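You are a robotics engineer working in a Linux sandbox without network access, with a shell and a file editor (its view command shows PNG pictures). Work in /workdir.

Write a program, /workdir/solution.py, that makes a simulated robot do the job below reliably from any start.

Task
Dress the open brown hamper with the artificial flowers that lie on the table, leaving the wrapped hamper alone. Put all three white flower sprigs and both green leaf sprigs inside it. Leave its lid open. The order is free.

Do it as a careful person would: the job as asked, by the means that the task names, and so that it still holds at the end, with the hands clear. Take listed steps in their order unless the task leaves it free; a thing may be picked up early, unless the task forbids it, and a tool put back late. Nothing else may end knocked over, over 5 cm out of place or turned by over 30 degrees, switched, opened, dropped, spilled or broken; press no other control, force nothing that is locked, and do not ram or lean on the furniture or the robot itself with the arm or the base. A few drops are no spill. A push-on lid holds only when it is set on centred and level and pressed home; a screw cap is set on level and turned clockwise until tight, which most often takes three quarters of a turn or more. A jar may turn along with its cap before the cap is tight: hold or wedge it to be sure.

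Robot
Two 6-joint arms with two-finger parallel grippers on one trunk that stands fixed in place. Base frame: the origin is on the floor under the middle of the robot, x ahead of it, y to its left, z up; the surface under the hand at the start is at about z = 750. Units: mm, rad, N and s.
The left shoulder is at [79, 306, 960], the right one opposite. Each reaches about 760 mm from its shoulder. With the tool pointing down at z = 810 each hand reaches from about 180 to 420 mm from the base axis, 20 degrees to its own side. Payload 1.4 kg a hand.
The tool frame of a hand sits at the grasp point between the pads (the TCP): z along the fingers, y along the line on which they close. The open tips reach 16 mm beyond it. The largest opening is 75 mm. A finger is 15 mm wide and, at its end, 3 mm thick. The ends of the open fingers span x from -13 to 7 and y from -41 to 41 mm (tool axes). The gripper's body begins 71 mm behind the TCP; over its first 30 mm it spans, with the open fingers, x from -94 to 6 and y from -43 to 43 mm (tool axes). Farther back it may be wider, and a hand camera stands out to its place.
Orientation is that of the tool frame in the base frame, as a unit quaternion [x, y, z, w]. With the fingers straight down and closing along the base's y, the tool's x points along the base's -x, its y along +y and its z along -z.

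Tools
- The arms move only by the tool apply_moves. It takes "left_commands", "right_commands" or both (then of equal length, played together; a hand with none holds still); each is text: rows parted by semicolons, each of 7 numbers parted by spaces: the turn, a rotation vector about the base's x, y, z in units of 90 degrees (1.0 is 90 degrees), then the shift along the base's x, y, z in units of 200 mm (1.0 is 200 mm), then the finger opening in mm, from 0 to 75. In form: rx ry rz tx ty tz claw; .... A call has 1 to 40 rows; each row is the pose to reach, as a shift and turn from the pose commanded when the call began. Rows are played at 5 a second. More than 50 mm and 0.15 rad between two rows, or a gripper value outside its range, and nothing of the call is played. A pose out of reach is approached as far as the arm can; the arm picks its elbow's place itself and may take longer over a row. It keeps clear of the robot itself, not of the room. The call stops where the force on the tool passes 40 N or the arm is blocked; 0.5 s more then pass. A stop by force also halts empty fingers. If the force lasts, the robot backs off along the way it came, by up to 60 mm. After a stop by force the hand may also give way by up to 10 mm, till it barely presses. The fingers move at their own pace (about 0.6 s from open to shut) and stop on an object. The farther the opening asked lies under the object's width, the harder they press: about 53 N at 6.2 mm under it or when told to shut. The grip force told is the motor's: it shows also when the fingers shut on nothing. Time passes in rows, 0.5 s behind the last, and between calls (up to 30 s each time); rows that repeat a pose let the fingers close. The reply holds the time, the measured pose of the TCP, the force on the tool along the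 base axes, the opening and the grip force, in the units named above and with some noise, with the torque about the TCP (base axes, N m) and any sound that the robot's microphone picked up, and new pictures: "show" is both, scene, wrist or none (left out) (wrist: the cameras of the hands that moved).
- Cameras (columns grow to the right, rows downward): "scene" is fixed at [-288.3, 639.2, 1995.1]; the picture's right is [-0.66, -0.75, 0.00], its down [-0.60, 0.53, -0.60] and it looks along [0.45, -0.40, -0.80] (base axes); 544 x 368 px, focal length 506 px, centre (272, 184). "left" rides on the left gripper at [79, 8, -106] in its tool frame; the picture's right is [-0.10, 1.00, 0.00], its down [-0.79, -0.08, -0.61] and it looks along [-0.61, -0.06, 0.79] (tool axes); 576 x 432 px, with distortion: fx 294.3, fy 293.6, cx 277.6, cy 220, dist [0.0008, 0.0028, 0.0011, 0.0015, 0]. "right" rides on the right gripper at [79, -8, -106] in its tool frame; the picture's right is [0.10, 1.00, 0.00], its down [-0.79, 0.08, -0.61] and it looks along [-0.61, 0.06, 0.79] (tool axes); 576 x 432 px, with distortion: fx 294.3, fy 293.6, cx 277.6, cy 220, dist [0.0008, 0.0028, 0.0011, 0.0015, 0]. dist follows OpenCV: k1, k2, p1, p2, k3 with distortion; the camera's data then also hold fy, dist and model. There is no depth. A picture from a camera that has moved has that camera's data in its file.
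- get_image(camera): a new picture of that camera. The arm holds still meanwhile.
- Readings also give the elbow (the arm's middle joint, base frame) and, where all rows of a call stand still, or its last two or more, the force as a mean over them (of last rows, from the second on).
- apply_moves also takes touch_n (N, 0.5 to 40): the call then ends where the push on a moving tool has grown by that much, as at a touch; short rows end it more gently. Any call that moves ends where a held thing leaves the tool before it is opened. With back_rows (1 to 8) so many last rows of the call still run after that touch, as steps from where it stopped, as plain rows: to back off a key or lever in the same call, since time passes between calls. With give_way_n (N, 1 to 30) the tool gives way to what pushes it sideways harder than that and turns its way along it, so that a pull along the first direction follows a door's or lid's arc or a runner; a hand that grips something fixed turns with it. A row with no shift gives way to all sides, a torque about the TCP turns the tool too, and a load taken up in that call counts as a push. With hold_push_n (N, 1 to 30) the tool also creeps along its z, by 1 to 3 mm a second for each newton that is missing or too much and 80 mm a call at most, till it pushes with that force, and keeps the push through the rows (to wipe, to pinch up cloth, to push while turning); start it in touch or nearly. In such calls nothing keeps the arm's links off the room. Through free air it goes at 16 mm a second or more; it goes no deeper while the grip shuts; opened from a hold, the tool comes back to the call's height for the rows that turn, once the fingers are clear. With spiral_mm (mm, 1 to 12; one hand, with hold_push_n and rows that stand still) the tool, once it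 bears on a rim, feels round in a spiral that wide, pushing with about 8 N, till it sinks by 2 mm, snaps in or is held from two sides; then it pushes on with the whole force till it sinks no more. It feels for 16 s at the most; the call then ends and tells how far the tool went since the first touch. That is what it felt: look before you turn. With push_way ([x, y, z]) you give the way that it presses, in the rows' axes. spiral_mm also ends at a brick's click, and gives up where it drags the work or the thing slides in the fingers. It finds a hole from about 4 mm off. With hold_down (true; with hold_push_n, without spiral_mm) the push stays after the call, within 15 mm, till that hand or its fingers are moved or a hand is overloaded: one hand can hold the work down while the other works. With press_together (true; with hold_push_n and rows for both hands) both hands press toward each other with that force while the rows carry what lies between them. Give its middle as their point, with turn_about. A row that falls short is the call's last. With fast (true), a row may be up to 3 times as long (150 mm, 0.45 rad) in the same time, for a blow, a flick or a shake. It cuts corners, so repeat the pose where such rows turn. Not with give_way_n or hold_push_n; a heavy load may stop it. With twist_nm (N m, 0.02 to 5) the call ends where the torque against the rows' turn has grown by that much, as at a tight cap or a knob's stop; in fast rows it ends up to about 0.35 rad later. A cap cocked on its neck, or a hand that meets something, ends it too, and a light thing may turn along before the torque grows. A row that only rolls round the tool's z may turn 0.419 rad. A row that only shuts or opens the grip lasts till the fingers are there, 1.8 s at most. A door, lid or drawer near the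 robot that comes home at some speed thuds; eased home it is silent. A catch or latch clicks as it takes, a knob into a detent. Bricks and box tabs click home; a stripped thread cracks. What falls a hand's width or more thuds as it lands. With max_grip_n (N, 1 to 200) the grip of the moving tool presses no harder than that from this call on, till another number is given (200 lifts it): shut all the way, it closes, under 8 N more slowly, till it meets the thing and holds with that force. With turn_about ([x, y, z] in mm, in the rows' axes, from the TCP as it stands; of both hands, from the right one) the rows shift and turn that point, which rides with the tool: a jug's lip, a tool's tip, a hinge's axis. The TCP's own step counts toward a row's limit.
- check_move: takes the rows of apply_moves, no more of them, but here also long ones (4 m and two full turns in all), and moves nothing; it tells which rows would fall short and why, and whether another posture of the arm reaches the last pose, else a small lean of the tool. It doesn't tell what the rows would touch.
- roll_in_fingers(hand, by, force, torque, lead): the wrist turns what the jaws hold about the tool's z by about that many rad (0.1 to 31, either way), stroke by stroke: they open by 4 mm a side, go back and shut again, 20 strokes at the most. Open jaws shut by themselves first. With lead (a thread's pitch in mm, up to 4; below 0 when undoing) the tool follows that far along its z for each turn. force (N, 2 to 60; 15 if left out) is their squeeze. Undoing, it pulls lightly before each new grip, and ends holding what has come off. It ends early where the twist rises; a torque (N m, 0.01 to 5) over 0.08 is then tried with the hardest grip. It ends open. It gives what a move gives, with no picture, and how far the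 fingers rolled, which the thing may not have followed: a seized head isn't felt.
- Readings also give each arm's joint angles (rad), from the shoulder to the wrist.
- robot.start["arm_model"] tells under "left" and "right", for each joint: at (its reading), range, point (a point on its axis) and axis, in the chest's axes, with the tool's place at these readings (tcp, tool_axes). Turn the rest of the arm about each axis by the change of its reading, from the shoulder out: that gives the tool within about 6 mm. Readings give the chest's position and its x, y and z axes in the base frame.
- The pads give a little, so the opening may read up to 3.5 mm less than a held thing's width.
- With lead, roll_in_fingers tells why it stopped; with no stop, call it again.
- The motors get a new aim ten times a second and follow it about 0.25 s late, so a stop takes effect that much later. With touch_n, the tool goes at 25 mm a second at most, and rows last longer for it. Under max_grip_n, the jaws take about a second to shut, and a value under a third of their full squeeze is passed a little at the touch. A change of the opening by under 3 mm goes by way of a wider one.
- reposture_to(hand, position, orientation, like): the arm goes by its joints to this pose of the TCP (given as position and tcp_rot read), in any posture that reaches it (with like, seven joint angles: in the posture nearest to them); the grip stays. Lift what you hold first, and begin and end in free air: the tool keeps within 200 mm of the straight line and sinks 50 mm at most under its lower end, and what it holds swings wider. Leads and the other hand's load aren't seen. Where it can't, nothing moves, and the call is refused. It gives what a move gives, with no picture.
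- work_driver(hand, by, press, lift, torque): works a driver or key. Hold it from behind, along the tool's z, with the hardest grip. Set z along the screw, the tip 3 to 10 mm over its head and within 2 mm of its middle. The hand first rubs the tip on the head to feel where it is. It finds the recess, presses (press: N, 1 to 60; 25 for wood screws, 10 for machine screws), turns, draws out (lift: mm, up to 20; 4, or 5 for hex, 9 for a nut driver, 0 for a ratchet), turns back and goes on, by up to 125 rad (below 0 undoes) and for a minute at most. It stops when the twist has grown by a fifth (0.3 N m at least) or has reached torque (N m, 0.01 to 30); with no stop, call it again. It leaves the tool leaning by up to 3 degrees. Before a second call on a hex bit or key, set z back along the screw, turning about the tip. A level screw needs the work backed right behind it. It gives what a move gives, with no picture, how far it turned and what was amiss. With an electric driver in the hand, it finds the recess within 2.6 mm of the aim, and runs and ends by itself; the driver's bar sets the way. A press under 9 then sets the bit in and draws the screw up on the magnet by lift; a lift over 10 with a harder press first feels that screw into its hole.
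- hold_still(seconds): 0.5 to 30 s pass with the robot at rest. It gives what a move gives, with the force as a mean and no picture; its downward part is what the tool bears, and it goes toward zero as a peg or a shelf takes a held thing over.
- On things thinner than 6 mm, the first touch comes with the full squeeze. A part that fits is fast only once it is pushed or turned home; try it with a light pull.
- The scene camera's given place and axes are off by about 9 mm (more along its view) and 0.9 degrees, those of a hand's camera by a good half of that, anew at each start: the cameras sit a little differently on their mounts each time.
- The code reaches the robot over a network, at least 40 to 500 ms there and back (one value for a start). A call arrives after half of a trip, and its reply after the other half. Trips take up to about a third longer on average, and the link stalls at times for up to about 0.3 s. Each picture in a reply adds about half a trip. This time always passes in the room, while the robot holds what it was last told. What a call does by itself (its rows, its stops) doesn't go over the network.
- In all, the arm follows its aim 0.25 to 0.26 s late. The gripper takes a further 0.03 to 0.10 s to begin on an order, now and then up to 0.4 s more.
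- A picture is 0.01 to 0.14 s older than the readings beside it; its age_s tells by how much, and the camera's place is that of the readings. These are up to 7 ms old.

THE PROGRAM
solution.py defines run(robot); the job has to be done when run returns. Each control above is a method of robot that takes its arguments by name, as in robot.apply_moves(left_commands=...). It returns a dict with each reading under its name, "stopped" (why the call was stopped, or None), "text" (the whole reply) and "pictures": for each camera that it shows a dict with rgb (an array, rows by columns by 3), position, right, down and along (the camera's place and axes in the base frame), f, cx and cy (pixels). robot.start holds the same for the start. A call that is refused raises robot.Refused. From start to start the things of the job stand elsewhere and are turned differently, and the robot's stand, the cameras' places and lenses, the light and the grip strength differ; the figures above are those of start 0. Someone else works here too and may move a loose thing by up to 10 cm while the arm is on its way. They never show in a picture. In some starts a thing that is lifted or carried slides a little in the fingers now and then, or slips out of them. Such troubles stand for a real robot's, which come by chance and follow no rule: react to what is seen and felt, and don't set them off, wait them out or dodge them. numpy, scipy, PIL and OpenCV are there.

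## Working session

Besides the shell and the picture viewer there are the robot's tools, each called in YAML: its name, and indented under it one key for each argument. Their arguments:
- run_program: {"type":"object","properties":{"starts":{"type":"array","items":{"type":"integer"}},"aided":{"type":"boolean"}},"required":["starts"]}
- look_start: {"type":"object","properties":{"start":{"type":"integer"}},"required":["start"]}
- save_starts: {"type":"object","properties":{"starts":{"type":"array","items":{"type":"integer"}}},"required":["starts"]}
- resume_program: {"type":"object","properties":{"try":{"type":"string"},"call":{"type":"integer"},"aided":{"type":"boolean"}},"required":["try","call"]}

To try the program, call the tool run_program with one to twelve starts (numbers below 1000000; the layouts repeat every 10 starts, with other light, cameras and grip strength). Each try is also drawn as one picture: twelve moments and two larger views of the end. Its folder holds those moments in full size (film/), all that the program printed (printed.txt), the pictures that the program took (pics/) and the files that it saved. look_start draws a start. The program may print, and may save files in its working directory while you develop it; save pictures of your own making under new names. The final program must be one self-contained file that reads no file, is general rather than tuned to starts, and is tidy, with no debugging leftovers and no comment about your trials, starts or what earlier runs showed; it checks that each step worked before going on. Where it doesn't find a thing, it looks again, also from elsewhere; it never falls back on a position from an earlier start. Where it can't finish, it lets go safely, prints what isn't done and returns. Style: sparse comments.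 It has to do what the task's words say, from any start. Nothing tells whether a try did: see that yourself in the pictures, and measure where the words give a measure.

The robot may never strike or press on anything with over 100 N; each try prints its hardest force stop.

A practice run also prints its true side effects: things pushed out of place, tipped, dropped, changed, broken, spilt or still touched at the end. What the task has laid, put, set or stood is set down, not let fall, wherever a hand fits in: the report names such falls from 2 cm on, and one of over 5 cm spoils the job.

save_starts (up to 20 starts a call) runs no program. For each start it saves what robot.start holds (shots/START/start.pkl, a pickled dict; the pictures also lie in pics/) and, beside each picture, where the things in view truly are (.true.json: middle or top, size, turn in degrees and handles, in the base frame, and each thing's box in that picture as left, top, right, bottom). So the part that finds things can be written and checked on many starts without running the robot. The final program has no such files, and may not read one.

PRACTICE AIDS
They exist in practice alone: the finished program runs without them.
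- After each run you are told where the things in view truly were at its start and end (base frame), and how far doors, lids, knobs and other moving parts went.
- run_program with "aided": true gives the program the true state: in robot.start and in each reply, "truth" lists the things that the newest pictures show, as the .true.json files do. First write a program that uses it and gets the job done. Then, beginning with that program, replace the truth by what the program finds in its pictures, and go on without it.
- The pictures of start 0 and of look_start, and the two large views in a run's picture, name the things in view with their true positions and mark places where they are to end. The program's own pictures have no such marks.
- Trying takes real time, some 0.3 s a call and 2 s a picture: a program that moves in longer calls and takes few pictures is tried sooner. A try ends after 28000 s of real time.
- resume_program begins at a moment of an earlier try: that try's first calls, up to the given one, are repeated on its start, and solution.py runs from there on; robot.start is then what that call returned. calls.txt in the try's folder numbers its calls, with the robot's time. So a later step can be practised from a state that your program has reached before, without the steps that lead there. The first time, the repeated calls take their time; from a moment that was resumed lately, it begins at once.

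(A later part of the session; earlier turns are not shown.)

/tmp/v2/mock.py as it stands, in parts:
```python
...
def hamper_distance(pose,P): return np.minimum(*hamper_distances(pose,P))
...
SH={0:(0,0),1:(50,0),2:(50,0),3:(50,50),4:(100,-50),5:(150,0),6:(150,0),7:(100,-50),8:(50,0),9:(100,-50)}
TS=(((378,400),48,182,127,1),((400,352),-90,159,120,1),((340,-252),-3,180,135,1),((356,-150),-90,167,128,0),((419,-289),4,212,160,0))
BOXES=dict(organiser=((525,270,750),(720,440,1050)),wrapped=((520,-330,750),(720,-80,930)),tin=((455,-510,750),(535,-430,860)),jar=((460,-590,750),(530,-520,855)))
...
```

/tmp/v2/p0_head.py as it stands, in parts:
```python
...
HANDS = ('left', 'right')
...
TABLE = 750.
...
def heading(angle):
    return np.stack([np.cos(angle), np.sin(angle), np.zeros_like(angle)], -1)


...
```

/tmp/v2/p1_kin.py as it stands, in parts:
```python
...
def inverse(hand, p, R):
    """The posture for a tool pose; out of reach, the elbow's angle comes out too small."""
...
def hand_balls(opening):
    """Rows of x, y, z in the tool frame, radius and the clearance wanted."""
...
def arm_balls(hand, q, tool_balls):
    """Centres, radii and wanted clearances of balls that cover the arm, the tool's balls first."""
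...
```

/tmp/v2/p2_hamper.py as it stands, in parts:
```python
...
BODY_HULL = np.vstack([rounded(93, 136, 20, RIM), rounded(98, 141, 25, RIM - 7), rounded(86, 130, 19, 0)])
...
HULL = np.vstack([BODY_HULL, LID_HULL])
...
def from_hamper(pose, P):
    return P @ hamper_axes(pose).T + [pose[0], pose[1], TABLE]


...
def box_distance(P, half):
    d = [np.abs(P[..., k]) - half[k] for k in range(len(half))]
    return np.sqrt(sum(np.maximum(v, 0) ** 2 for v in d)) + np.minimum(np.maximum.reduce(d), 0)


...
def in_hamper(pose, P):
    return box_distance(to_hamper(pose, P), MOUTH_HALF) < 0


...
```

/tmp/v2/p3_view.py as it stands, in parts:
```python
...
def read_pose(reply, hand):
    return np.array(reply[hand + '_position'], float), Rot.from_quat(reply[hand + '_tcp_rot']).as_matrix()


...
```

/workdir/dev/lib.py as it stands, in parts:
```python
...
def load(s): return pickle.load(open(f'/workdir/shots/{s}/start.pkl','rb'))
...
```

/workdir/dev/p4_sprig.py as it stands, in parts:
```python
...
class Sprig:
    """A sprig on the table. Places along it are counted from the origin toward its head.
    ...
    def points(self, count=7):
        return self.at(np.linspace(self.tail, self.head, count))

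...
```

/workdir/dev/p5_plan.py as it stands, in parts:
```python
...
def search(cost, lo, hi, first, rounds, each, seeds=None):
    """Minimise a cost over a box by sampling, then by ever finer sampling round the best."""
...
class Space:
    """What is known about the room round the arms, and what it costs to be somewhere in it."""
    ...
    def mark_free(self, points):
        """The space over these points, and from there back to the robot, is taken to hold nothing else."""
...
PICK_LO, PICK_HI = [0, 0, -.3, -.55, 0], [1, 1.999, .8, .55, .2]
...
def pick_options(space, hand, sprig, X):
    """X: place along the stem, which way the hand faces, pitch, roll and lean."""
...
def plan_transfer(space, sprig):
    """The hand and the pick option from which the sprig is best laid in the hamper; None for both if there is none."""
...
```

View /workdir/viz/a.png

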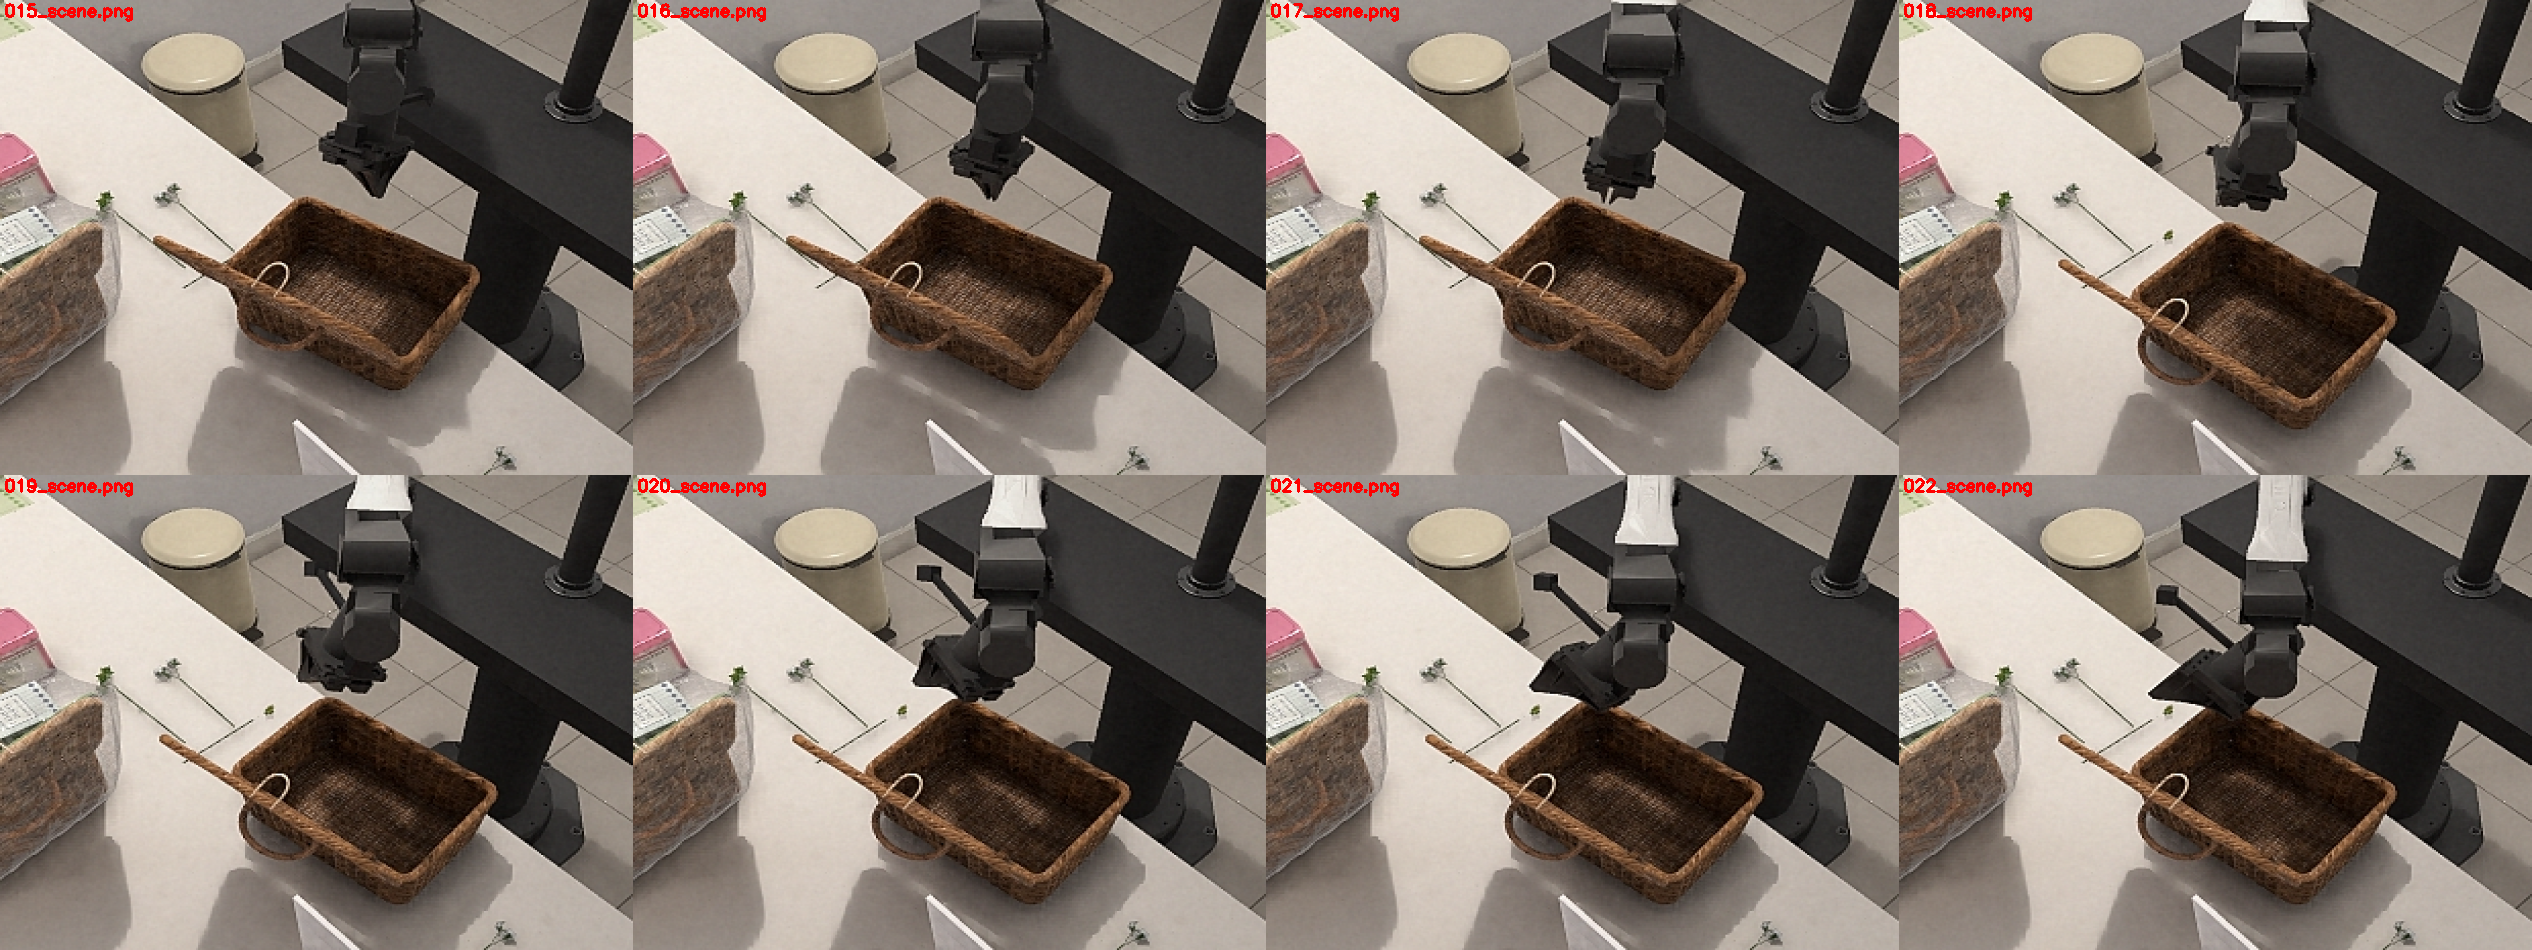

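```bash
cd /workdir; cmp solution.py dev/final_v5.txt && cmp solution.py runs/032_start40909/solution.py && echo same
```

```text
same
```

run_program:
  starts: [51003,52114,53227,54333,55445]

```text
start 51003: the program ran to its end; ended at 363 s after 91 calls; force stops 0; side effects: none; picture: runs/037_start51003/film.png
truly, at the start (base frame, mm): white flower sprig middle [428.0, 450.0, 757.0], turned 48.0 degrees; brown hamper middle [453.0, 121.0, 812.0], turned 93.0 degrees; white flower sprig middle [450.0, 402.0, 755.0], turned -90.0 degrees; white flower sprig middle [390.0, -202.0, 757.0], turned -3.0 degrees; leaf sprig middle [406.0, -100.0, 755.0], turned -90.0 degrees; leaf sprig middle [469.0, -239.0, 756.0], turned 4.0 degrees; tea tin middle [545.0, -420.0, 806.0], turned -90.0 degrees; lid middle [545.0, -505.0, 849.0], turned -90.0 degrees; large brocade gift tub middle [654.0, -258.0, 900.0], turned 7.0 degrees; orange marmalade jar middle [545.0, -505.0, 801.0], turned -90.0 degrees; lemon tart box middle [653.0, -204.0, 887.0], turned 5.0 degrees; sponge middle [570.0, 610.0, 766.0]; brown hamper lid middle [460.0, -13.0, 971.0], turned to 110.0 degrees (shut 0.0, open 110.0); prayer mat case middle [655.0, -111.0, 954.0], turned 21.0 degrees; lid middle [545.0, -590.0, 842.0], turned -90.0 degrees; honey jar middle [545.0, -590.0, 798.0], turned -90.0 degrees
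truly, at the end (base frame, mm): white flower sprig middle [455.0, 84.0, 767.0], turned 103.0 degrees; brown hamper middle [453.0, 121.0, 812.0], turned 93.0 degrees; white flower sprig middle [472.0, 156.0, 775.0], turned -90.0 degrees; white flower sprig middle [472.0, 97.0, 764.0], turned -121.0 degrees; leaf sprig middle [433.0, 160.0, 772.0], turned -84.0 degrees; leaf sprig middle [456.0, 118.0, 763.0], turned -121.0 degrees; tea tin lid middle [545.0, -420.0, 857.0], turned -90.0 degrees; lid middle [545.0, -505.0, 849.0], turned -90.0 degrees; lid middle [545.0, -590.0, 842.0], turned -90.0 degrees; tea tin middle [545.0, -420.0, 806.0], turned -90.0 degrees; orange marmalade jar middle [545.0, -505.0, 801.0], turned -90.0 degrees; honey jar middle [545.0, -590.0, 798.0], turned -90.0 degrees
truly, parts that move: brown hamper lid turns from 0 (shut) to 110 (open) degrees: 110 at the start, 110 to 110 on the way, 110 at the end; spray bottle trigger turns from 0 (shut) to 20 (open) degrees: -0 at the start, -0 to -0 on the way, -0 at the end; packed hamper lid turns from 0 (shut) to 110 (open) degrees: 109.5 at the start, 109.5 to 109.5 on the way, 109.5 at the end
Done: the sprigs are in the hamper

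start 52114: the program ran to its end; ended at 282 s after 81 calls; force stops 0; side effects: none; picture: runs/037_start52114/film.png
truly, at the start (base frame, mm): white flower sprig middle [478.0, 350.0, 757.0], turned 48.0 degrees; brown hamper middle [422.0, -1.0, 812.0], turned -27.0 degrees; white flower sprig middle [500.0, 302.0, 755.0], turned -90.0 degrees; white flower sprig middle [440.0, -302.0, 757.0], turned -3.0 degrees; leaf sprig middle [456.0, -200.0, 755.0], turned -90.0 degrees; leaf sprig middle [519.0, -339.0, 756.0], turned 4.0 degrees; brown hamper lid middle [303.0, 60.0, 971.0], turned to 110.0 degrees (shut 0.0, open 110.0); tape dispenser middle [695.0, 275.0, 895.0], turned -90.0 degrees; tea tin lid middle [595.0, -520.0, 857.0], turned -90.0 degrees; lemon tart box middle [703.0, -304.0, 887.0], turned 5.0 degrees; tea tin middle [595.0, -520.0, 806.0], turned -90.0 degrees; large brocade gift tub middle [704.0, -358.0, 900.0], turned 7.0 degrees; prayer mat case middle [705.0, -211.0, 954.0], turned 21.0 degrees; glue stick middle [700.0, 340.0, 1009.0], turned -90.0 degrees; sponge middle [620.0, 510.0, 766.0]; orange marmalade jar middle [595.0, -605.0, 801.0], turned -90.0 degrees
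truly, at the end (base frame, mm): white flower sprig middle [433.0, -7.0, 770.0], turned 153.0 degrees; brown hamper middle [422.0, -1.0, 812.0], turned -27.0 degrees; white flower sprig middle [458.0, -5.0, 762.0], turned -33.0 degrees; white flower sprig middle [399.0, -4.0, 764.0], turned -48.0 degrees; leaf sprig middle [438.0, -7.0, 762.0], turned -19.0 degrees; leaf sprig middle [430.0, -10.0, 765.0], turned -1.0 degrees; brown hamper lid middle [303.0, 60.0, 971.0], turned to 110.0 degrees (shut 0.0, open 110.0)
truly, parts that move: brown hamper lid turns from 0 (shut) to 110 (open) degrees: 110 at the start, 110 to 110 on the way, 110 at the end; packed hamper lid turns from 0 (shut) to 110 (open) degrees: 109.5 at the start, 109.5 to 109.5 on the way, 109.5 at the end
Done: the sprigs are in the hamper

start 53227: the program ran to its end; ended at 374 s after 90 calls; force stops 0; side effects: none; picture: runs/037_start53227/film.png
truly, at the start (base frame, mm): white flower sprig middle [478.0, 350.0, 757.0], turned 48.0 degrees; brown hamper middle [445.0, 81.0, 812.0], turned -122.0 degrees; white flower sprig middle [500.0, 302.0, 755.0], turned -90.0 degrees; white flower sprig middle [440.0, -302.0, 757.0], turned -3.0 degrees; leaf sprig middle [456.0, -200.0, 755.0], turned -90.0 degrees; leaf sprig middle [519.0, -339.0, 756.0], turned 4.0 degrees; brown hamper lid middle [516.0, 194.0, 971.0], turned to 110.0 degrees (shut 0.0, open 110.0); sponge middle [620.0, 510.0, 766.0]; tea tin lid middle [595.0, -520.0, 857.0], turned -90.0 degrees; lemon tart box middle [703.0, -304.0, 887.0], turned 5.0 degrees; tea tin middle [595.0, -520.0, 806.0], turned -90.0 degrees; large brocade gift tub middle [704.0, -358.0, 900.0], turned 7.0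 degrees; prayer mat case middle [705.0, -211.0, 954.0], turned 21.0 degrees; lid middle [595.0, -605.0, 849.0], turned -90.0 degrees; orange marmalade jar middle [595.0, -605.0, 801.0], turned -90.0 degrees; shrink film middle [776.0, -261.0, 903.0]
truly, at the end (base frame, mm): white flower sprig middle [406.0, 71.0, 764.0], turned 65.0 degrees; brown hamper middle [445.0, 81.0, 812.0], turned -122.0 degrees; white flower sprig middle [447.0, 30.0, 762.0], turned -121.0 degrees; white flower sprig middle [482.0, 104.0, 766.0], turned 63.0 degrees; leaf sprig middle [450.0, 100.0, 762.0], turned 43.0 degrees; leaf sprig middle [463.0, 95.0, 764.0], turned -131.0 degrees; tea tin lid middle [595.0, -520.0, 857.0], turned -90.0 degrees; brown hamper lid middle [516.0, 194.0, 971.0], turned to 110.0 degrees (shut 0.0, open 110.0); tea tin middle [595.0, -520.0, 806.0], turned -90.0 degrees; lid middle [595.0, -605.0, 849.0], turned -90.0 degrees
truly, parts that move: brown hamper lid turns from 0 (shut) to 110 (open) degrees: 110 at the start, 110 to 110 on the way, 110 at the end; packed hamper lid turns from 0 (shut) to 110 (open) degrees: 109.5 at the start, 109.5 to 109.5 on the way, 109.5 at the end; spray bottle trigger turns from 0 (shut) to 20 (open) degrees: -0 at the start, -0 to -0 on the way, -0 at the end
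Done: the sprigs are in the hamper

start 54333: the program ran to its end; ended at 344 s after 91 calls; force stops 0; side effects: none; picture: runs/037_start54333/film.png
truly, at the start (base frame, mm): white flower sprig middle [428.0, 450.0, 757.0], turned 48.0 degrees; brown hamper middle [453.0, 121.0, 812.0], turned 93.0 degrees; white flower sprig middle [450.0, 402.0, 755.0], turned -90.0 degrees; white flower sprig middle [390.0, -202.0, 757.0], turned -3.0 degrees; leaf sprig middle [406.0, -100.0, 755.0], turned -90.0 degrees; leaf sprig middle [469.0, -239.0, 756.0], turned 4.0 degrees; tea tin lid middle [545.0, -420.0, 857.0], turned -90.0 degrees; tea tin middle [545.0, -420.0, 806.0], turned -90.0 degrees; lid middle [545.0, -505.0, 849.0], turned -90.0 degrees; large brocade gift tub middle [654.0, -258.0, 900.0], turned 7.0 degrees; orange marmalade jar middle [545.0, -505.0, 801.0], turned -90.0 degrees; lemon tart box middle [653.0, -204.0, 887.0], turned 5.0 degrees; sponge middle [570.0, 610.0, 766.0]; brown hamper lid middle [460.0, -13.0, 971.0], turned to 110.0 degrees (shut 0.0, open 110.0); prayer mat case middle [655.0, -111.0, 954.0], turned 21.0 degrees; honey jar middle [545.0, -590.0, 798.0], turned -90.0 degrees
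truly, at the end (base frame, mm): white flower sprig middle [461.0, 129.0, 776.0], turned 102.0 degrees; brown hamper middle [453.0, 121.0, 812.0], turned 93.0 degrees; white flower sprig middle [481.0, 97.0, 765.0], turned -87.0 degrees; white flower sprig middle [483.0, 126.0, 764.0], turned -100.0 degrees; leaf sprig middle [431.0, 164.0, 762.0], turned 69.0 degrees; leaf sprig middle [455.0, 123.0, 763.0], turned -110.0 degrees; tea tin lid middle [545.0, -420.0, 857.0], turned -90.0 degrees; lid middle [545.0, -505.0, 849.0], turned -90.0 degrees; lid middle [545.0, -590.0, 842.0], turned -90.0 degrees; tea tin middle [545.0, -420.0, 806.0], turned -90.0 degrees; orange marmalade jar middle [545.0, -505.0, 801.0], turned -90.0 degrees; honey jar middle [545.0, -590.0, 798.0], turned -90.0 degrees
truly, parts that move: brown hamper lid turns from 0 (shut) to 110 (open) degrees: 110 at the start, 110 to 110 on the way, 110 at the end; packed hamper lid turns from 0 (shut) to 110 (open) degrees: 109.5 at the start, 109.5 to 109.5 on the way, 109.5 at the end; spray bottle trigger turns from 0 (shut) to 20 (open) degrees: -0 at the start, -0 to -0 on the way, -0 at the end
Done: the sprigs are in the hamper

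start 55445: the program ran to its end; ended at 332 s after 89 calls; force stops 0; side effects: none; picture: runs/037_start55445/film.png
truly, at the start (base frame, mm): white flower sprig middle [528.0, 400.0, 757.0], turned 48.0 degrees; brown hamper middle [467.0, 49.0, 812.0], turned -145.0 degrees; white flower sprig middle [550.0, 352.0, 755.0], turned -90.0 degrees; white flower sprig middle [490.0, -252.0, 757.0], turned -3.0 degrees; leaf sprig middle [506.0, -150.0, 755.0], turned -90.0 degrees; leaf sprig middle [569.0, -289.0, 756.0], turned 4.0 degrees; tea tin lid middle [645.0, -470.0, 857.0], turned -90.0 degrees; tea tin middle [645.0, -470.0, 806.0], turned -90.0 degrees; large brocade gift tub middle [754.0, -308.0, 900.0], turned 7.0 degrees; lid middle [645.0, -555.0, 849.0], turned -90.0 degrees; lemon tart box middle [753.0, -254.0, 887.0], turned 5.0 degrees; sponge middle [670.0, 560.0, 766.0]; orange marmalade jar middle [645.0, -555.0, 801.0], turned -90.0 degrees; prayer mat case middle [755.0, -161.0, 954.0], turned 21.0 degrees; honey jar middle [645.0, -640.0, 798.0], turned -90.0 degrees; shrink film middle [826.0, -211.0, 903.0]
truly, at the end (base frame, mm): white flower sprig middle [427.0, 41.0, 764.0], turned 45.0 degrees; brown hamper middle [467.0, 49.0, 812.0], turned -145.0 degrees; white flower sprig middle [462.0, 6.0, 776.0], turned -154.0 degrees; white flower sprig middle [498.0, 45.0, 764.0], turned 39.0 degrees; leaf sprig middle [466.0, 47.0, 762.0], turned 132.0 degrees; leaf sprig middle [499.0, 64.0, 763.0], turned -126.0 degrees
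truly, parts that move: brown hamper lid turns from 0 (shut) to 110 (open) degrees: 110 at the start, 110 to 110 on the way, 110 at the end; packed hamper lid turns from 0 (shut) to 110 (open) degrees: 109.5 at the start, 109.5 to 109.5 on the way, 109.5 at the end; spray bottle trigger turns from 0 (shut) to 20 (open) degrees: -0 at the start, -0 to -0 on the way, -0 at the end
Done: the sprigs are in the hamper
```

```bash
cd /workdir/dev; cat lib.py | head -8; sed -n 1,200p mock.py | cut -c1-220
```

```text
import pickle,json,time,sys
import glob
exec('\n\n'.join(open(f).read() for f in sorted(glob.glob('/workdir/dev/p[0-9]_*.py'))))
from sheet import sheet
say=print
np.set_printoptions(precision=1,suppress=True,linewidth=200)
HP={0:(304,102,-169),1:(398,138,-153),2:(400,134,-177),3:(453,121,93),4:(422,-1,-27),5:(467,49,-145),6:(453,45,-166),7:(445,81,-122),8:(391,136,-161),9:(423,13,-154)}
SH={0:(0,0),1:(50,0),2:(50,0),3:(50,50),4:(100,-50),5:(150,0),6:(150,0),7:(100,-50),8:(50,0),9:(100,-50)}
"""A crude stand-in for the robot, to try the program's logic on other layouts."""
import pickle,sys,time,copy,traceback,glob,io,contextlib
exec('\n\n'.join(open(f).read() for f in sorted(glob.glob('/workdir/dev/p[0-9]_*.py'))))
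np.set_printoptions(precision=1,suppress=True,linewidth=250)
Sprig.__repr__ = lambda s: f"<{s.at((s.tail+s.head)/2)[:2].round()} a{np.degrees(s.angle)%360:.0f} L{s.head-s.tail:.0f} st{s.neck-s.tail:.0f} r{s.room}{' W' if s.whole else ''}>"
from sheet import sheet
def hamper_distance(pose,P): return np.minimum(*hamper_distances(pose,P))
HP={0:(304,102,-169),1:(398,138,-153),2:(400,134,-177),3:(453,121,93),4:(422,-1,-27),5:(467,49,-145),6:(453,45,-166),7:(445,81,-122),8:(391,136,-161),9:(423,13,-154)}
SH={0:(0,0),1:(50,0),2:(50,0),3:(50,50),4:(100,-50),5:(150,0),6:(150,0),7:(100,-50),8:(50,0),9:(100,-50)}
TS=(((378,400),48,182,127,1),((400,352),-90,159,120,1),((340,-252),-3,180,135,1),((356,-150),-90,167,128,0),((419,-289),4,212,160,0))
BOXES=dict(organiser=((525,270,750),(720,440,1050)),wrapped=((520,-330,750),(720,-80,930)),tin=((455,-510,750),(535,-430,860)),jar=((460,-590,750),(530,-520,855)))
class Refused(Exception): pass
class Mock:
    Refused=Refused
    def __init__(s,layout,seed,hamper=None,events=()):
        s.rng=np.random.default_rng(seed); s.tmpl=pickle.load(open(f'/workdir/shots/{layout}/start.pkl','rb'))
        s.sh=np.r_[SH[layout%10],0]; h=hamper or HP[layout%10]; s.hamper=np.array([h[0],h[1],np.radians(h[2])],float)
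        s.sprigs=[]
        for c,y,L,st,w in TS:
            a=np.radians(y-90); s.sprigs.append(dict(tail=np.r_[c,TABLE+3]+s.sh-heading(a)*L/2,way=heading(a),L=L,st=st,white=w,state='table'))
        s.dq={h:np.radians(s.rng.normal(size=6)*[.5,.5,.5,1.2,1.2,1.2]) for h in HANDS}
        s.cmd={h:read_pose(s.tmpl,h) for h in HANDS}; s.q={h:inverse(h,*s.cmd[h]) for h in HANDS}
        s.open={h:75. for h in HANDS}; s.held={h:None for h in HANDS}; s.t=0; s.n=0; s.pics=[]; s.worst={}; s.events=list(events); s.falls=[]; s.trace={}
        s.V={n:View(s.tmpl,n) for n in('scene',)+HANDS}; s.serr=s.rng.normal(size=6)*([.008]*3+[5]*3)
        s.slack=np.radians([.25,.45,.5,.5,.6,.6]); s.start=s.reply(('scene',)+HANDS,None)
    def true(s,h): return s.q[h]+s.dq[h]
    def render(s,name):
        v=s.V[name]; cam=nudged(v.given,s.serr) if name=='scene' else v.hand_camera(s.true(name))
        im=np.full((v.size[1],v.size[0],3),110,np.uint8)
        def poly(P,col):
            P=np.asarray(P,float); d=(P-cam[0])@cam[1][:,2]; f,b=P[d>25],P[d<=25]
            if not len(f): return
            if len(b):
                t=((d[d>25]-25)[:,None]/(d[d>25][:,None]-d[d<=25][None]))[...,None]; f=np.vstack([f,(f[:,None]+t*(b[None]-f[:,None])).reshape(-1,3)])
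            l=(f-cam[0])@cam[1]; uv=l[:,:2]/l[:,2:]*v.focal+v.centre
            cv2.fillConvexPoly(im,cv2.convexHull((uv*4).astype(np.int32)),col,cv2.LINE_AA,2)
        def box(lo,hi): return np.array([[x,y,z] for x in(lo[0],hi[0]) for y in(lo[1],hi[1]) for z in(lo[2],hi[2])])+s.sh
        def ball(c,r,col):
            l=(c-cam[0])@cam[1]
            if l[2]>40: cv2.circle(im,tuple(((l[:2]/l[2]*v.focal+v.centre)*4).astype(int).tolist()),int(4*r*v.focal[0]/l[2]),col,-1,cv2.LINE_AA,2)
        def sprig(p):
            side=unit(np.cross(p['way'],UP)); up=np.cross(side,p['way'])
            def rod(a,b,r): poly([e+r*(np.cos(k)*side+np.sin(k)*up) for e in(a,b) for k in np.arange(6)*1.047],(62,92,48))
            n=p['tail']+p['way']*p['st']; rod(p['tail'],n,2.3)
            for y in((-11,11) if p['white'] else (0,)):
                c=p['tail']+p['way']*(p['L']-11)+side*y+up*5; rod(n,c,.7); ball(c,11,(62,100,40))
                if p['white']: ball(c+up*3,7,(200,205,210))
        poly(box((190,-900,750),(950,640,750)),(195,195,195))
        for p in s.sprigs:
            if p['state']=='table': sprig(p)
        poly(box(*BOXES['wrapped']),(160,135,118)); poly(box(*BOXES['tin']),(200,110,150)); poly(box(*BOXES['organiser']),(185,185,190))
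        for part in (BODY_HULL,LID_HULL): poly(from_hamper(s.hamper,part),(140,88,50))
        for p in s.sprigs:
            if p['state']=='in':
                e=to_hamper(s.hamper,cam[0]); m=to_hamper(s.hamper,p['tail']+p['way']*p['L']/2); c=m+(e-m)*(RIM-m[2])/(e[2]-m[2])
                if e[2]<RIM or (abs(c[0])<85 and abs(c[1])<130): sprig(p)
            elif p['state']!='table': sprig(p)
        for h in HANDS:
            if h==name:
                f=forward(h,s.true(h)); w=s.open[h]/2
                fi=np.array([[6,w,16],[-4,w,16],[6,w+3,16],[6,w,-71],[6,w+23,-60],[6,w+23,-71],[-94,w,-62]])
                for part in(fi,fi*[1,-1,1],np.array([[x,y,z] for x in(6,-94) for y in(-50,50) for z in(-66,-85)])): poly(f['p']+part@f['R'].T,(55,55,56))
            else:
                for c,r,_ in zip(*arm_balls(h,s.true(h),hand_balls(s.open[h]))): ball(c,r,(60,60,60))
        im=(cv2.GaussianBlur(im,(0,0),.6)+s.rng.normal(size=im.shape)*2).clip(0,255).astype(np.uint8)
        g=v.given if name=='scene' else v.hand_camera(s.q[name])
        pic=dict(s.tmpl['pictures'][name]); pic.update(rgb=im,position=g[0],right=g[1][:,0],down=g[1][:,1],along=g[1][:,2]); s.pics.append((f'{s.n}{name[0]}',im))
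        return pic
    def reply(s,cams,stopped):
        r=dict(time=s.t,stopped=stopped,text='',pictures={c:s.render(c) for c in cams})
        for h in HANDS:
            f=forward(h,s.q[h]); r.update({h+'_position':f['p'],h+'_tcp_rot':Rot.from_matrix(f['R']).as_quat(),h+'_grip_width':s.open[h],h+'_ft_force':np.zeros(3),h+'_grasp_force':0})
        return r
    def drop(s,h):
        p=s.held[h][0]; s.held[h]=None; m=p['tail']+p['way']*p['L']/2; l=to_hamper(s.hamper,m)
        inside=abs(l[0])<85 and abs(l[1])<130; z=TABLE+3+FLOOR*inside; s.falls.append(round(m[2]-z))
        p['way']=unit(p['way']*[1,1,0]); m[2]=z; p['tail']=m-p['way']*p['L']/2; p['state']='in' if inside else 'table'
    def apply_moves(s,left_commands=None,right_commands=None,show='none',touch_n=None,**k):
        s.n+=1; stopped=None
        rows={h:np.array([[float(v) for v in r.split()] for r in t.split(';')]) for h,t in zip(HANDS,(left_commands,right_commands)) if t}
        for h,R in rows.items():
            Z=np.vstack([np.zeros(7),R]); assert len(R)<=40 and (R[:,6]>=0).all() and (R[:,6]<=75).all()
            r=Rot.from_rotvec(Z[:,:3]*np.pi/2)
            if np.linalg.norm(np.diff(Z[:,3:6],axis=0),axis=1).max()*200>50 or (r[1:]*r[:-1].inv()).magnitude().max()>.15: raise Refused('row too long')
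        c0=dict(s.cmd)
        for i in range(len(next(iter(rows.values())))):
            for h,R in rows.items():
                row=R[i]; old=s.cmd[h]; s.cmd[h]=c0[h][0]+row[3:6]*200,Rot.from_rotvec(row[:3]*np.pi/2).as_matrix()@c0[h][1]
                s.t+=max(.2,np.linalg.norm(s.cmd[h][0]-old[0])/25 if touch_n else 0)/len(rows)
                aim=inverse(h,*s.cmd[h]); s.worst['joint']=min(s.worst.get('joint',9),round(float(min((aim-Q_LO).min(),(Q_HI-aim).min(),aim[2]-FORE_BEND))*100))
                s.q[h]=np.clip(np.clip(s.q[h],aim-s.slack,aim+s.slack),Q_LO,Q_HI)
                f=forward(h,s.true(h)); tip=f['p']+f['R']@TIP; l=to_hamper(s.hamper,tip); floor=TABLE+FLOOR*(abs(l[0])<85 and abs(l[1])<130)
                if tip[2]<floor:
                    s.q[h]=inverse(h,f['p']+UP*(floor-tip[2]),f['R'])-s.dq[h]; f=forward(h,s.true(h)); tip=f['p']+f['R']@TIP
                if s.held[h]:
                    p,t,w=s.held[h]; p['tail']=f['p']+f['R']@t; p['way']=f['R']@w
                    if row[6]>4: s.drop(h)
                if not s.held[h]:
                    new=np.clip(row[6],s.open[h]-25,s.open[h]+25)
                    if new<3<s.open[h]:
                        for p in s.sprigs:
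                            a=dot(tip-p['tail'],p['way']); d=(p['tail']+p['way']*a-tip)@f['R']
                            if 0<a<p['st'] and abs(d[0])<12 and abs(d[1])<s.wide/2-1 and -12<d[2]<1:
                                p['tail']=p['tail']-f['R'][:,1]*d[1]; p['state']='held'; s.held[h]=(p,(p['tail']-f['p'])@f['R'],p['way']@f['R']); new=2.7; break
                    if new>=s.open[h]: s.wide=new
                    elif row[6]>3: s.wide=row[6]
                    s.open[h]=new
                C,r,_=arm_balls(h,s.true(h),hand_balls(s.open[h]))
                if s.held[h]:
                    p=s.held[h][0]; C=np.vstack([C,p['tail']+p['way']*np.linspace(0,p['L']-12,12)[:,None]]); r=np.r_[r,[2]*11,12]
                def note(k,d):
                    i=int(np.argmin(d))%len(C); d=d.min()
                    if d<s.worst.get(k,(999,))[0]: s.worst[k]=(round(float(d)),s.n)+((h[0]+str(i),'/'.join(f.name for f in traceback.extract_stack()[:-2] if f.name in('look','pick','hover','place','park','put_back','trav
                note('self',(robot_distance(h,s.true(h),C[:38],25)-r[:38])); note('wall',(hamper_distances(s.hamper,C)[0]-r)); note('lid',(hamper_distances(s.hamper,C)[1]-r))
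                for k,(lo,hi) in BOXES.items():
                    lo,hi=np.array(lo)+s.sh,np.array(hi)+s.sh; note(k,(box_distance(C-(lo+hi)/2,(hi-lo)/2)-r))
                C2,r2,_=arm_balls(other_hand(h),s.true(other_hand(h)),hand_balls(s.open[other_hand(h)])); note('arms',(np.linalg.norm(C[:,None]-C2,axis=-1)-r[:,None]-r2).min())
                s.trace.setdefault(s.n,[]).append((hamper_distances(s.hamper,C)[1]-r).min())
                for e in list(s.events):
                    res=e(s,h,tip)
                    if res: s.events.remove(e)
                    if isinstance(res,str): stopped=res
            if stopped: break
        s.t+=.9
        if stopped: say('STOP',stopped)
        return s.reply(dict(none=(),wrist=tuple(rows),scene=('scene',),both=('scene',)+tuple(rows))[show],stopped)
def move_sprig(k,d,turn=0):
    def e(s,h,tip):
        p=s.sprigs[k]
        if p['state']=='table' and np.linalg.norm(tip-p['tail']-p['way']*p['L']/2)<d[2]:
            m=p['tail']+p['way']*p['L']/2+np.r_[d[:2],0]; p['way']=Rot.from_rotvec(UP*turn).apply(p['way']); p['tail']=m-p['way']*p['L']/2; say('EVENT moved sprig',k); return True
    return e
def move_hamper(d,k=0,when='held'):
    def e(s,h,tip):
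        if sum(p['state']=='in' for p in s.sprigs)==k and (s.held[h] and tip[2]>TABLE+70 if when=='held' else s.n>=when):
            for hh in HANDS:
                C,r,_=arm_balls(hh,s.true(hh),hand_balls(s.open[hh]))
                if min((hamper_distance(s.hamper+x,C)-r).min() for x in(0,d))<30: return
            for p in s.sprigs:
                if p['state']=='in': p['tail']=p['tail']+np.r_[d[:2],0]
            s.hamper=s.hamper+d; say('EVENT moved hamper'); return True
    return e
def slip(k,z):
    def e(s,h,tip):
        if s.held[h] and sum(p['state']=='in' for p in s.sprigs)==k and tip[2]>TABLE+z:
            s.drop(h); s.open[h]=0; return 'held thing left'
    return e
M=None
def say(*a): print(f"[{M.n} t{M.t:.0f}]",*a)
def trial(layout,seed,hamper=None,events=(),quiet=False):
    global M,RNG
    RNG=np.random.default_rng(seed)
    M=Mock(layout,seed,hamper,events); t=time.time(); out=io.StringIO()
    with contextlib.redirect_stdout(out if quiet else sys.stdout):
        try: run(M)
        except Exception: traceback.print_exc()
    extra=[l for l in out.getvalue().splitlines() if not l.startswith('[')]
    print('RESULT',layout,seed,hamper,[p['state'] for p in M.sprigs].count('in'),'t%.0f calls %d pics %d cpu %.0f'%(M.t,M.n,len(M.pics),time.time()-t),M.worst,'falls',M.falls,extra,flush=True)
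    return M
if __name__=='__main__':
    for a in sys.argv[1:]: trial(int(a),int(a),quiet=len(sys.argv)>2)
    sheet([p for _,p in M.pics[:36]],'/workdir/viz/a.png',cols=6,scale=.5,labels=[l for l,_ in M.pics])
```

```bash
cd /workdir/dev; cat p2_hamper.py; sed -n 1,60p p4_sprig.py
```

```text
# ---------------------------------------------------------------- hamper

# The hamper's own frame: origin on the table under its middle, the lid on the -x side.
RIM, FLOOR = 127., 9.
MOUTH_HALF = np.array([84., 127.])
LID_MIDDLE = np.array([-134., 0., 223.])
LID_AXES = Rot.from_euler('y', -110, degrees=True).as_matrix()
LID_BOXES = np.array([[0, 0, 0, 97, 142, 8], [0, 0, 35, 14, 55, 32], [95, 0, -28, 10, 18, 30]], float)


def rounded(a, b, r, z):
    t = np.radians([0, 30, 60, 90])
    corner = np.stack([a - r + r * np.cos(t), b - r + r * np.sin(t), np.full(4, z)], 1)
    return np.vstack([corner * [sx, sy, 1] for sx in (1, -1) for sy in (1, -1)])


BODY_HULL = np.vstack([rounded(93, 136, 20, RIM), rounded(98, 141, 25, RIM - 7), rounded(86, 130, 19, 0)])
LID_HULL = LID_MIDDLE + np.vstack([rounded(93, 138, 33, -4), rounded(97, 142, 37, 0),
                                   rounded(93, 138, 33, 4)]) @ LID_AXES.T
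HULL = np.vstack([BODY_HULL, LID_HULL])


def hamper_axes(pose):
    c, s = np.cos(pose[2]), np.sin(pose[2])
    return np.array([[c, -s, 0], [s, c, 0], [0, 0, 1]])


def from_hamper(pose, P):
    return P @ hamper_axes(pose).T + [pose[0], pose[1], TABLE]


def to_hamper(pose, P):
    return (P - [pose[0], pose[1], TABLE]) @ hamper_axes(pose)


def box_distance(P, half):
    d = [np.abs(P[..., k]) - half[k] for k in range(len(half))]
    return np.sqrt(sum(np.maximum(v, 0) ** 2 for v in d)) + np.minimum(np.maximum.reduce(d), 0)


def hamper_distances(pose, P):
    """Distance to the walls, and to the lid with its handle and its loop."""
    L = to_hamper(pose, P).astype(np.float32)
    height = np.clip(L[..., 2] / (RIM - 7), 0, 1)
    wall = box_distance(L, (64 + 9 * height, 108 + 8 * height)) - 18
    wall = np.hypot(wall, np.maximum(L[..., 2] - RIM + 7, 0)) - 4 - 3 * height
    L = ((L - LID_MIDDLE) @ LID_AXES).astype(np.float32)
    return wall, np.minimum.reduce([box_distance(L - box[:3], box[3:]) for box in LID_BOXES.astype(np.float32)])


def in_hamper(pose, P):
    return box_distance(to_hamper(pose, P), MOUTH_HALF) < 0


def hamper_hides(pose, eye, points):
    """Whether a wall or the lid stands between each eye and each point."""
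    a, b = to_hamper(pose, eye)[..., None, :], to_hamper(pose, points)

    def crosses(u, v, half):
        enter, leave = 0, 1
        for k in range(3):
            t = [(sign * half[k] - u[..., k]) / (v[..., k] - u[..., k] + 1e-6) for sign in (-1, 1)]
            enter, leave = np.maximum(enter, np.minimum(*t)), np.minimum(leave, np.maximum(*t))
        return enter < leave

    wall = np.where(in_hamper(pose, points), ~crosses(a - UP * RIM, b - UP * RIM, (*MOUTH_HALF, .1)),
                    crosses(a, b, (100, 143, RIM)))
    return wall | crosses((a - LID_MIDDLE) @ LID_AXES, (b - LID_MIDDLE) @ LID_AXES, (102, 147, 14))
# ---------------------------------------------------------------- sprigs

@dataclass(eq=False)
class Sprig:
    """A sprig on the table. Places along it are counted from the origin toward its head.

    The bare stem runs from tail to neck; at the grips on it, the fingers have that much room on either side.
    """
    origin: np.ndarray
    angle: float
    tail: float
    neck: float
    head: float
    whole: bool
    grips: np.ndarray
    room: float
    pattern: np.ndarray

    def at(self, s):
        return self.origin + np.asarray(s)[..., None] * heading(self.angle)

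    def points(self, count=7):
        return self.at(np.linspace(self.tail, self.head, count))

    def along(self, point):
        return dot(point - self.origin, heading(self.angle))

    def distance(self, point):
        return np.linalg.norm(point - self.at(np.clip(self.along(point), self.tail, self.head)), axis=-1)


class TopView:
    """A hand camera's picture laid flat on a level plane, at 1 mm a pixel."""

    def __init__(self, view, camera, height):
        rise = camera[0][2] - height - 4
        far = min(2.4 * rise, 620.)
        grid = np.stack(np.meshgrid(*(np.linspace(0, n, 9) for n in view.size)), -1).reshape(-1, 2)
        rays = unit(np.c_[(grid - view.centre) / view.focal, np.ones(len(grid))] @ camera[1].T)
        hits = camera[0][:2] + rays[:, :2] * np.minimum(rise / np.maximum(-rays[:, 2], 1e-3), far)[:, None]
        lo, hi = np.floor(hits.min(0)), np.ceil(hits.max(0)) + 2
        self.corner = np.r_[lo, height]
        self.places = np.dstack(np.broadcast_arrays(*np.meshgrid(*map(np.arange, lo, hi)), height + 4))
        uv, _ = view.project(camera, self.places)
        self.shown = lookup(np.ones(view.size[::-1]), uv) > .999
        self.shown &= np.linalg.norm(self.places - camera[0], axis=-1) < far
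        flat = lookup(cv2.GaussianBlur(view.image, (0, 0), .7), uv, 1.)
        colour = np.log(cv2.GaussianBlur(np.where(self.shown[..., None], flat, 1), (0, 0), .7))
        r, g, b = cv2.split(colour)
        self.green = (g - (r + b) / 2 > .06) & (g - r > .015) & (g - b > .03) & self.shown
        self.dark = cv2.morphologyEx(r, cv2.MORPH_CLOSE, disc(13)) - r
        behind = cv2.morphologyEx(colour, cv2.MORPH_CLOSE, disc(13))
        white = np.percentile(b[self.shown], 95) if self.shown.any() else 0
        near_green = cv2.dilate(self.green.astype(np.uint8), disc(7)) > 0
        fingers = (lookup(view.hidden, uv) > .5) & (r < white - .8) & ~near_green
        fingers = cv2.dilate(cv2.morphologyEx(fingers.astype(np.uint8), cv2.MORPH_OPEN, disc(3)), disc(7)) > 0
        self.bright = (behind[..., 0] > white - .85) & (behind[..., 1] > white - .95) & self.shown & ~fingers
        self.stem = self.green & (self.dark > .18)

    def strip(self, layer, origin, angle, reach=260, width=32):
```

```bash
cd /workdir/dev; export OMP_NUM_THREADS=1; cat > feas3.py <<'E'
import sys,pickle,time
from mock import *
import mock
mock.say=lambda *a:None
rng=np.random.default_rng(int(sys.argv[1]))
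def sprigs(sh):
    out=[]
    for c,y,L,st,w in TS:
        a=np.radians(y-90); o=np.r_[c,TABLE]+np.r_[sh,0]-heading(a)*L/2
        out.append(Sprig(o,a,0,st,L,True,np.arange(25,st-12,4.),22,None))
    return out
def sample():
    lay=int(rng.integers(10)); sh=SH[lay]; st=pickle.load(open(f'/workdir/shots/{lay}/start.pkl','rb')); yaw=int(rng.uniform(-180,180))
    for _ in range(300):
        h=(int(rng.uniform(300,405)+sh[0]),int(rng.uniform(45,138)+sh[1]),yaw); pose=np.array([h[0],h[1],np.radians(h[2])])
        P=np.vstack([s.points(9) for s in sprigs(sh)]); H=from_hamper(pose,HULL)
        ok=hamper_distance(pose,P).min()>20 and not in_hamper(pose,P).any() and from_hamper(pose,BODY_HULL)[:,0].min()>175+sh[0]
        ok&=all(box_distance(H-(np.array(lo)+hi)/2-np.r_[sh,0],(np.array(hi)-lo)/2).min()>5 for lo,hi in BOXES.values())
        if ok:
            for hand in HANDS:
                C,r,_=arm_balls(hand,inverse(hand,*read_pose(st,hand)),hand_balls(75)); ok&=(hamper_distance(pose,C)-r).min()>10
        if ok: return lay,h,pose
    return sample()
if __name__=='__main__':
  for k in range(int(sys.argv[2])):
    lay,h,pose=sample(); t=time.time()
    S=Space(dict(hamper=pose,left=np.zeros(6),right=np.zeros(6))); S.berth=dict.fromkeys(HANDS,0.); S.mark_free(from_hamper(pose,HULL)); sp=sprigs(SH[lay]); res=''
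    for s in sp: S.mark_free(s.points())
    for s in sp:
        hand,x=plan_transfer(S,s)
        if hand: res+=hand[0]+' '; continue
        pk=''
        for hand in HANDS:
            x,c=search(lambda X:pick_options(S,hand,s,X)['cost'],PICK_LO,PICK_HI,2000,16,200); pk+='%s%.1f'%(hand[0],min(9,pick_options(S,hand,s,x[None])['crowding'][0]))
        res+='X('+pk+') '
    print(lay,h,res,'%.0fs'%(time.time()-t),flush=True)
E
timeout 570 python3 feas3.py 1 90 > /tmp/feas3.txt; wc -l /tmp/feas3.txt; grep X /tmp/feas3.txt
```

```text
38 /tmp/feas3.txt
3 (439, 150, 50) l l l l X(l1.3r-0.0)  28s
6 (497, 99, 59) l l X(l1.1r-0.0) X(l1.0r-0.0) X(l5.0r-0.0)  35s
```

```bash
cd /workdir/dev; export OMP_NUM_THREADS=1; python3 feas3.py 2 130 > /tmp/feas3b.txt 2>&1; wc -l /tmp/feas3b.txt; grep X /tmp/feas3b.txt
```

```text
Still running in the background as job /tmp/bash_jobs.1000/9159d6939dd1 (pid 10227).
```

```bash
cat /tmp/bash_jobs.1000/9159d6939dd1/stdout
```

```text
130 /tmp/feas3b.txt
1 (450, 50, 40) l l r r X(l1.7r-0.0)  29s
6 (530, 50, 22) l l X(l1.1r-0.0) X(l1.7r0.1) X(l5.0r-0.0)  25s
6 (525, 129, 63) l l l l X(l5.0r-0.0)  22s
3 (400, 187, 53) l l l l X(l1.3r-0.0)  23s
1 (421, 121, 48) l l X(l0.9r-0.0) l X(l2.1r-0.0)  31s
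6 (550, 129, 6) l l l l X(l5.0r-0.0)  26s
6 (522, 106, 46) l l l l X(l5.0r-0.0)  22s
6 (495, 131, 73) l l X(l1.0r-0.0) l X(l5.0r-0.0)  32s
7 (461, 68, 50) l l r X(l0.9r-0.0) X(l5.0r-0.0)  37s
8 (442, 86, 46) l l l l X(l1.9r-0.0)  42s
8 (408, 125, 52) l l X(l1.0r-0.0) l X(l2.0r-0.0)  40s
5 (491, 103, 53) l l X(l1.2r-0.0) X(l0.8r-0.0) X(l5.0r-0.0)  35s
1 (420, 108, 46) l l X(l1.0r-0.0) l X(l2.1r-0.0)  44s
5 (548, 51, 68) l l l X(l1.7r0.1) X(l5.0r-0.0)  42s
5 (546, 45, 59) l l X(l1.2r-0.0) X(l1.7r0.2) X(l5.0r-0.0)  45s
```

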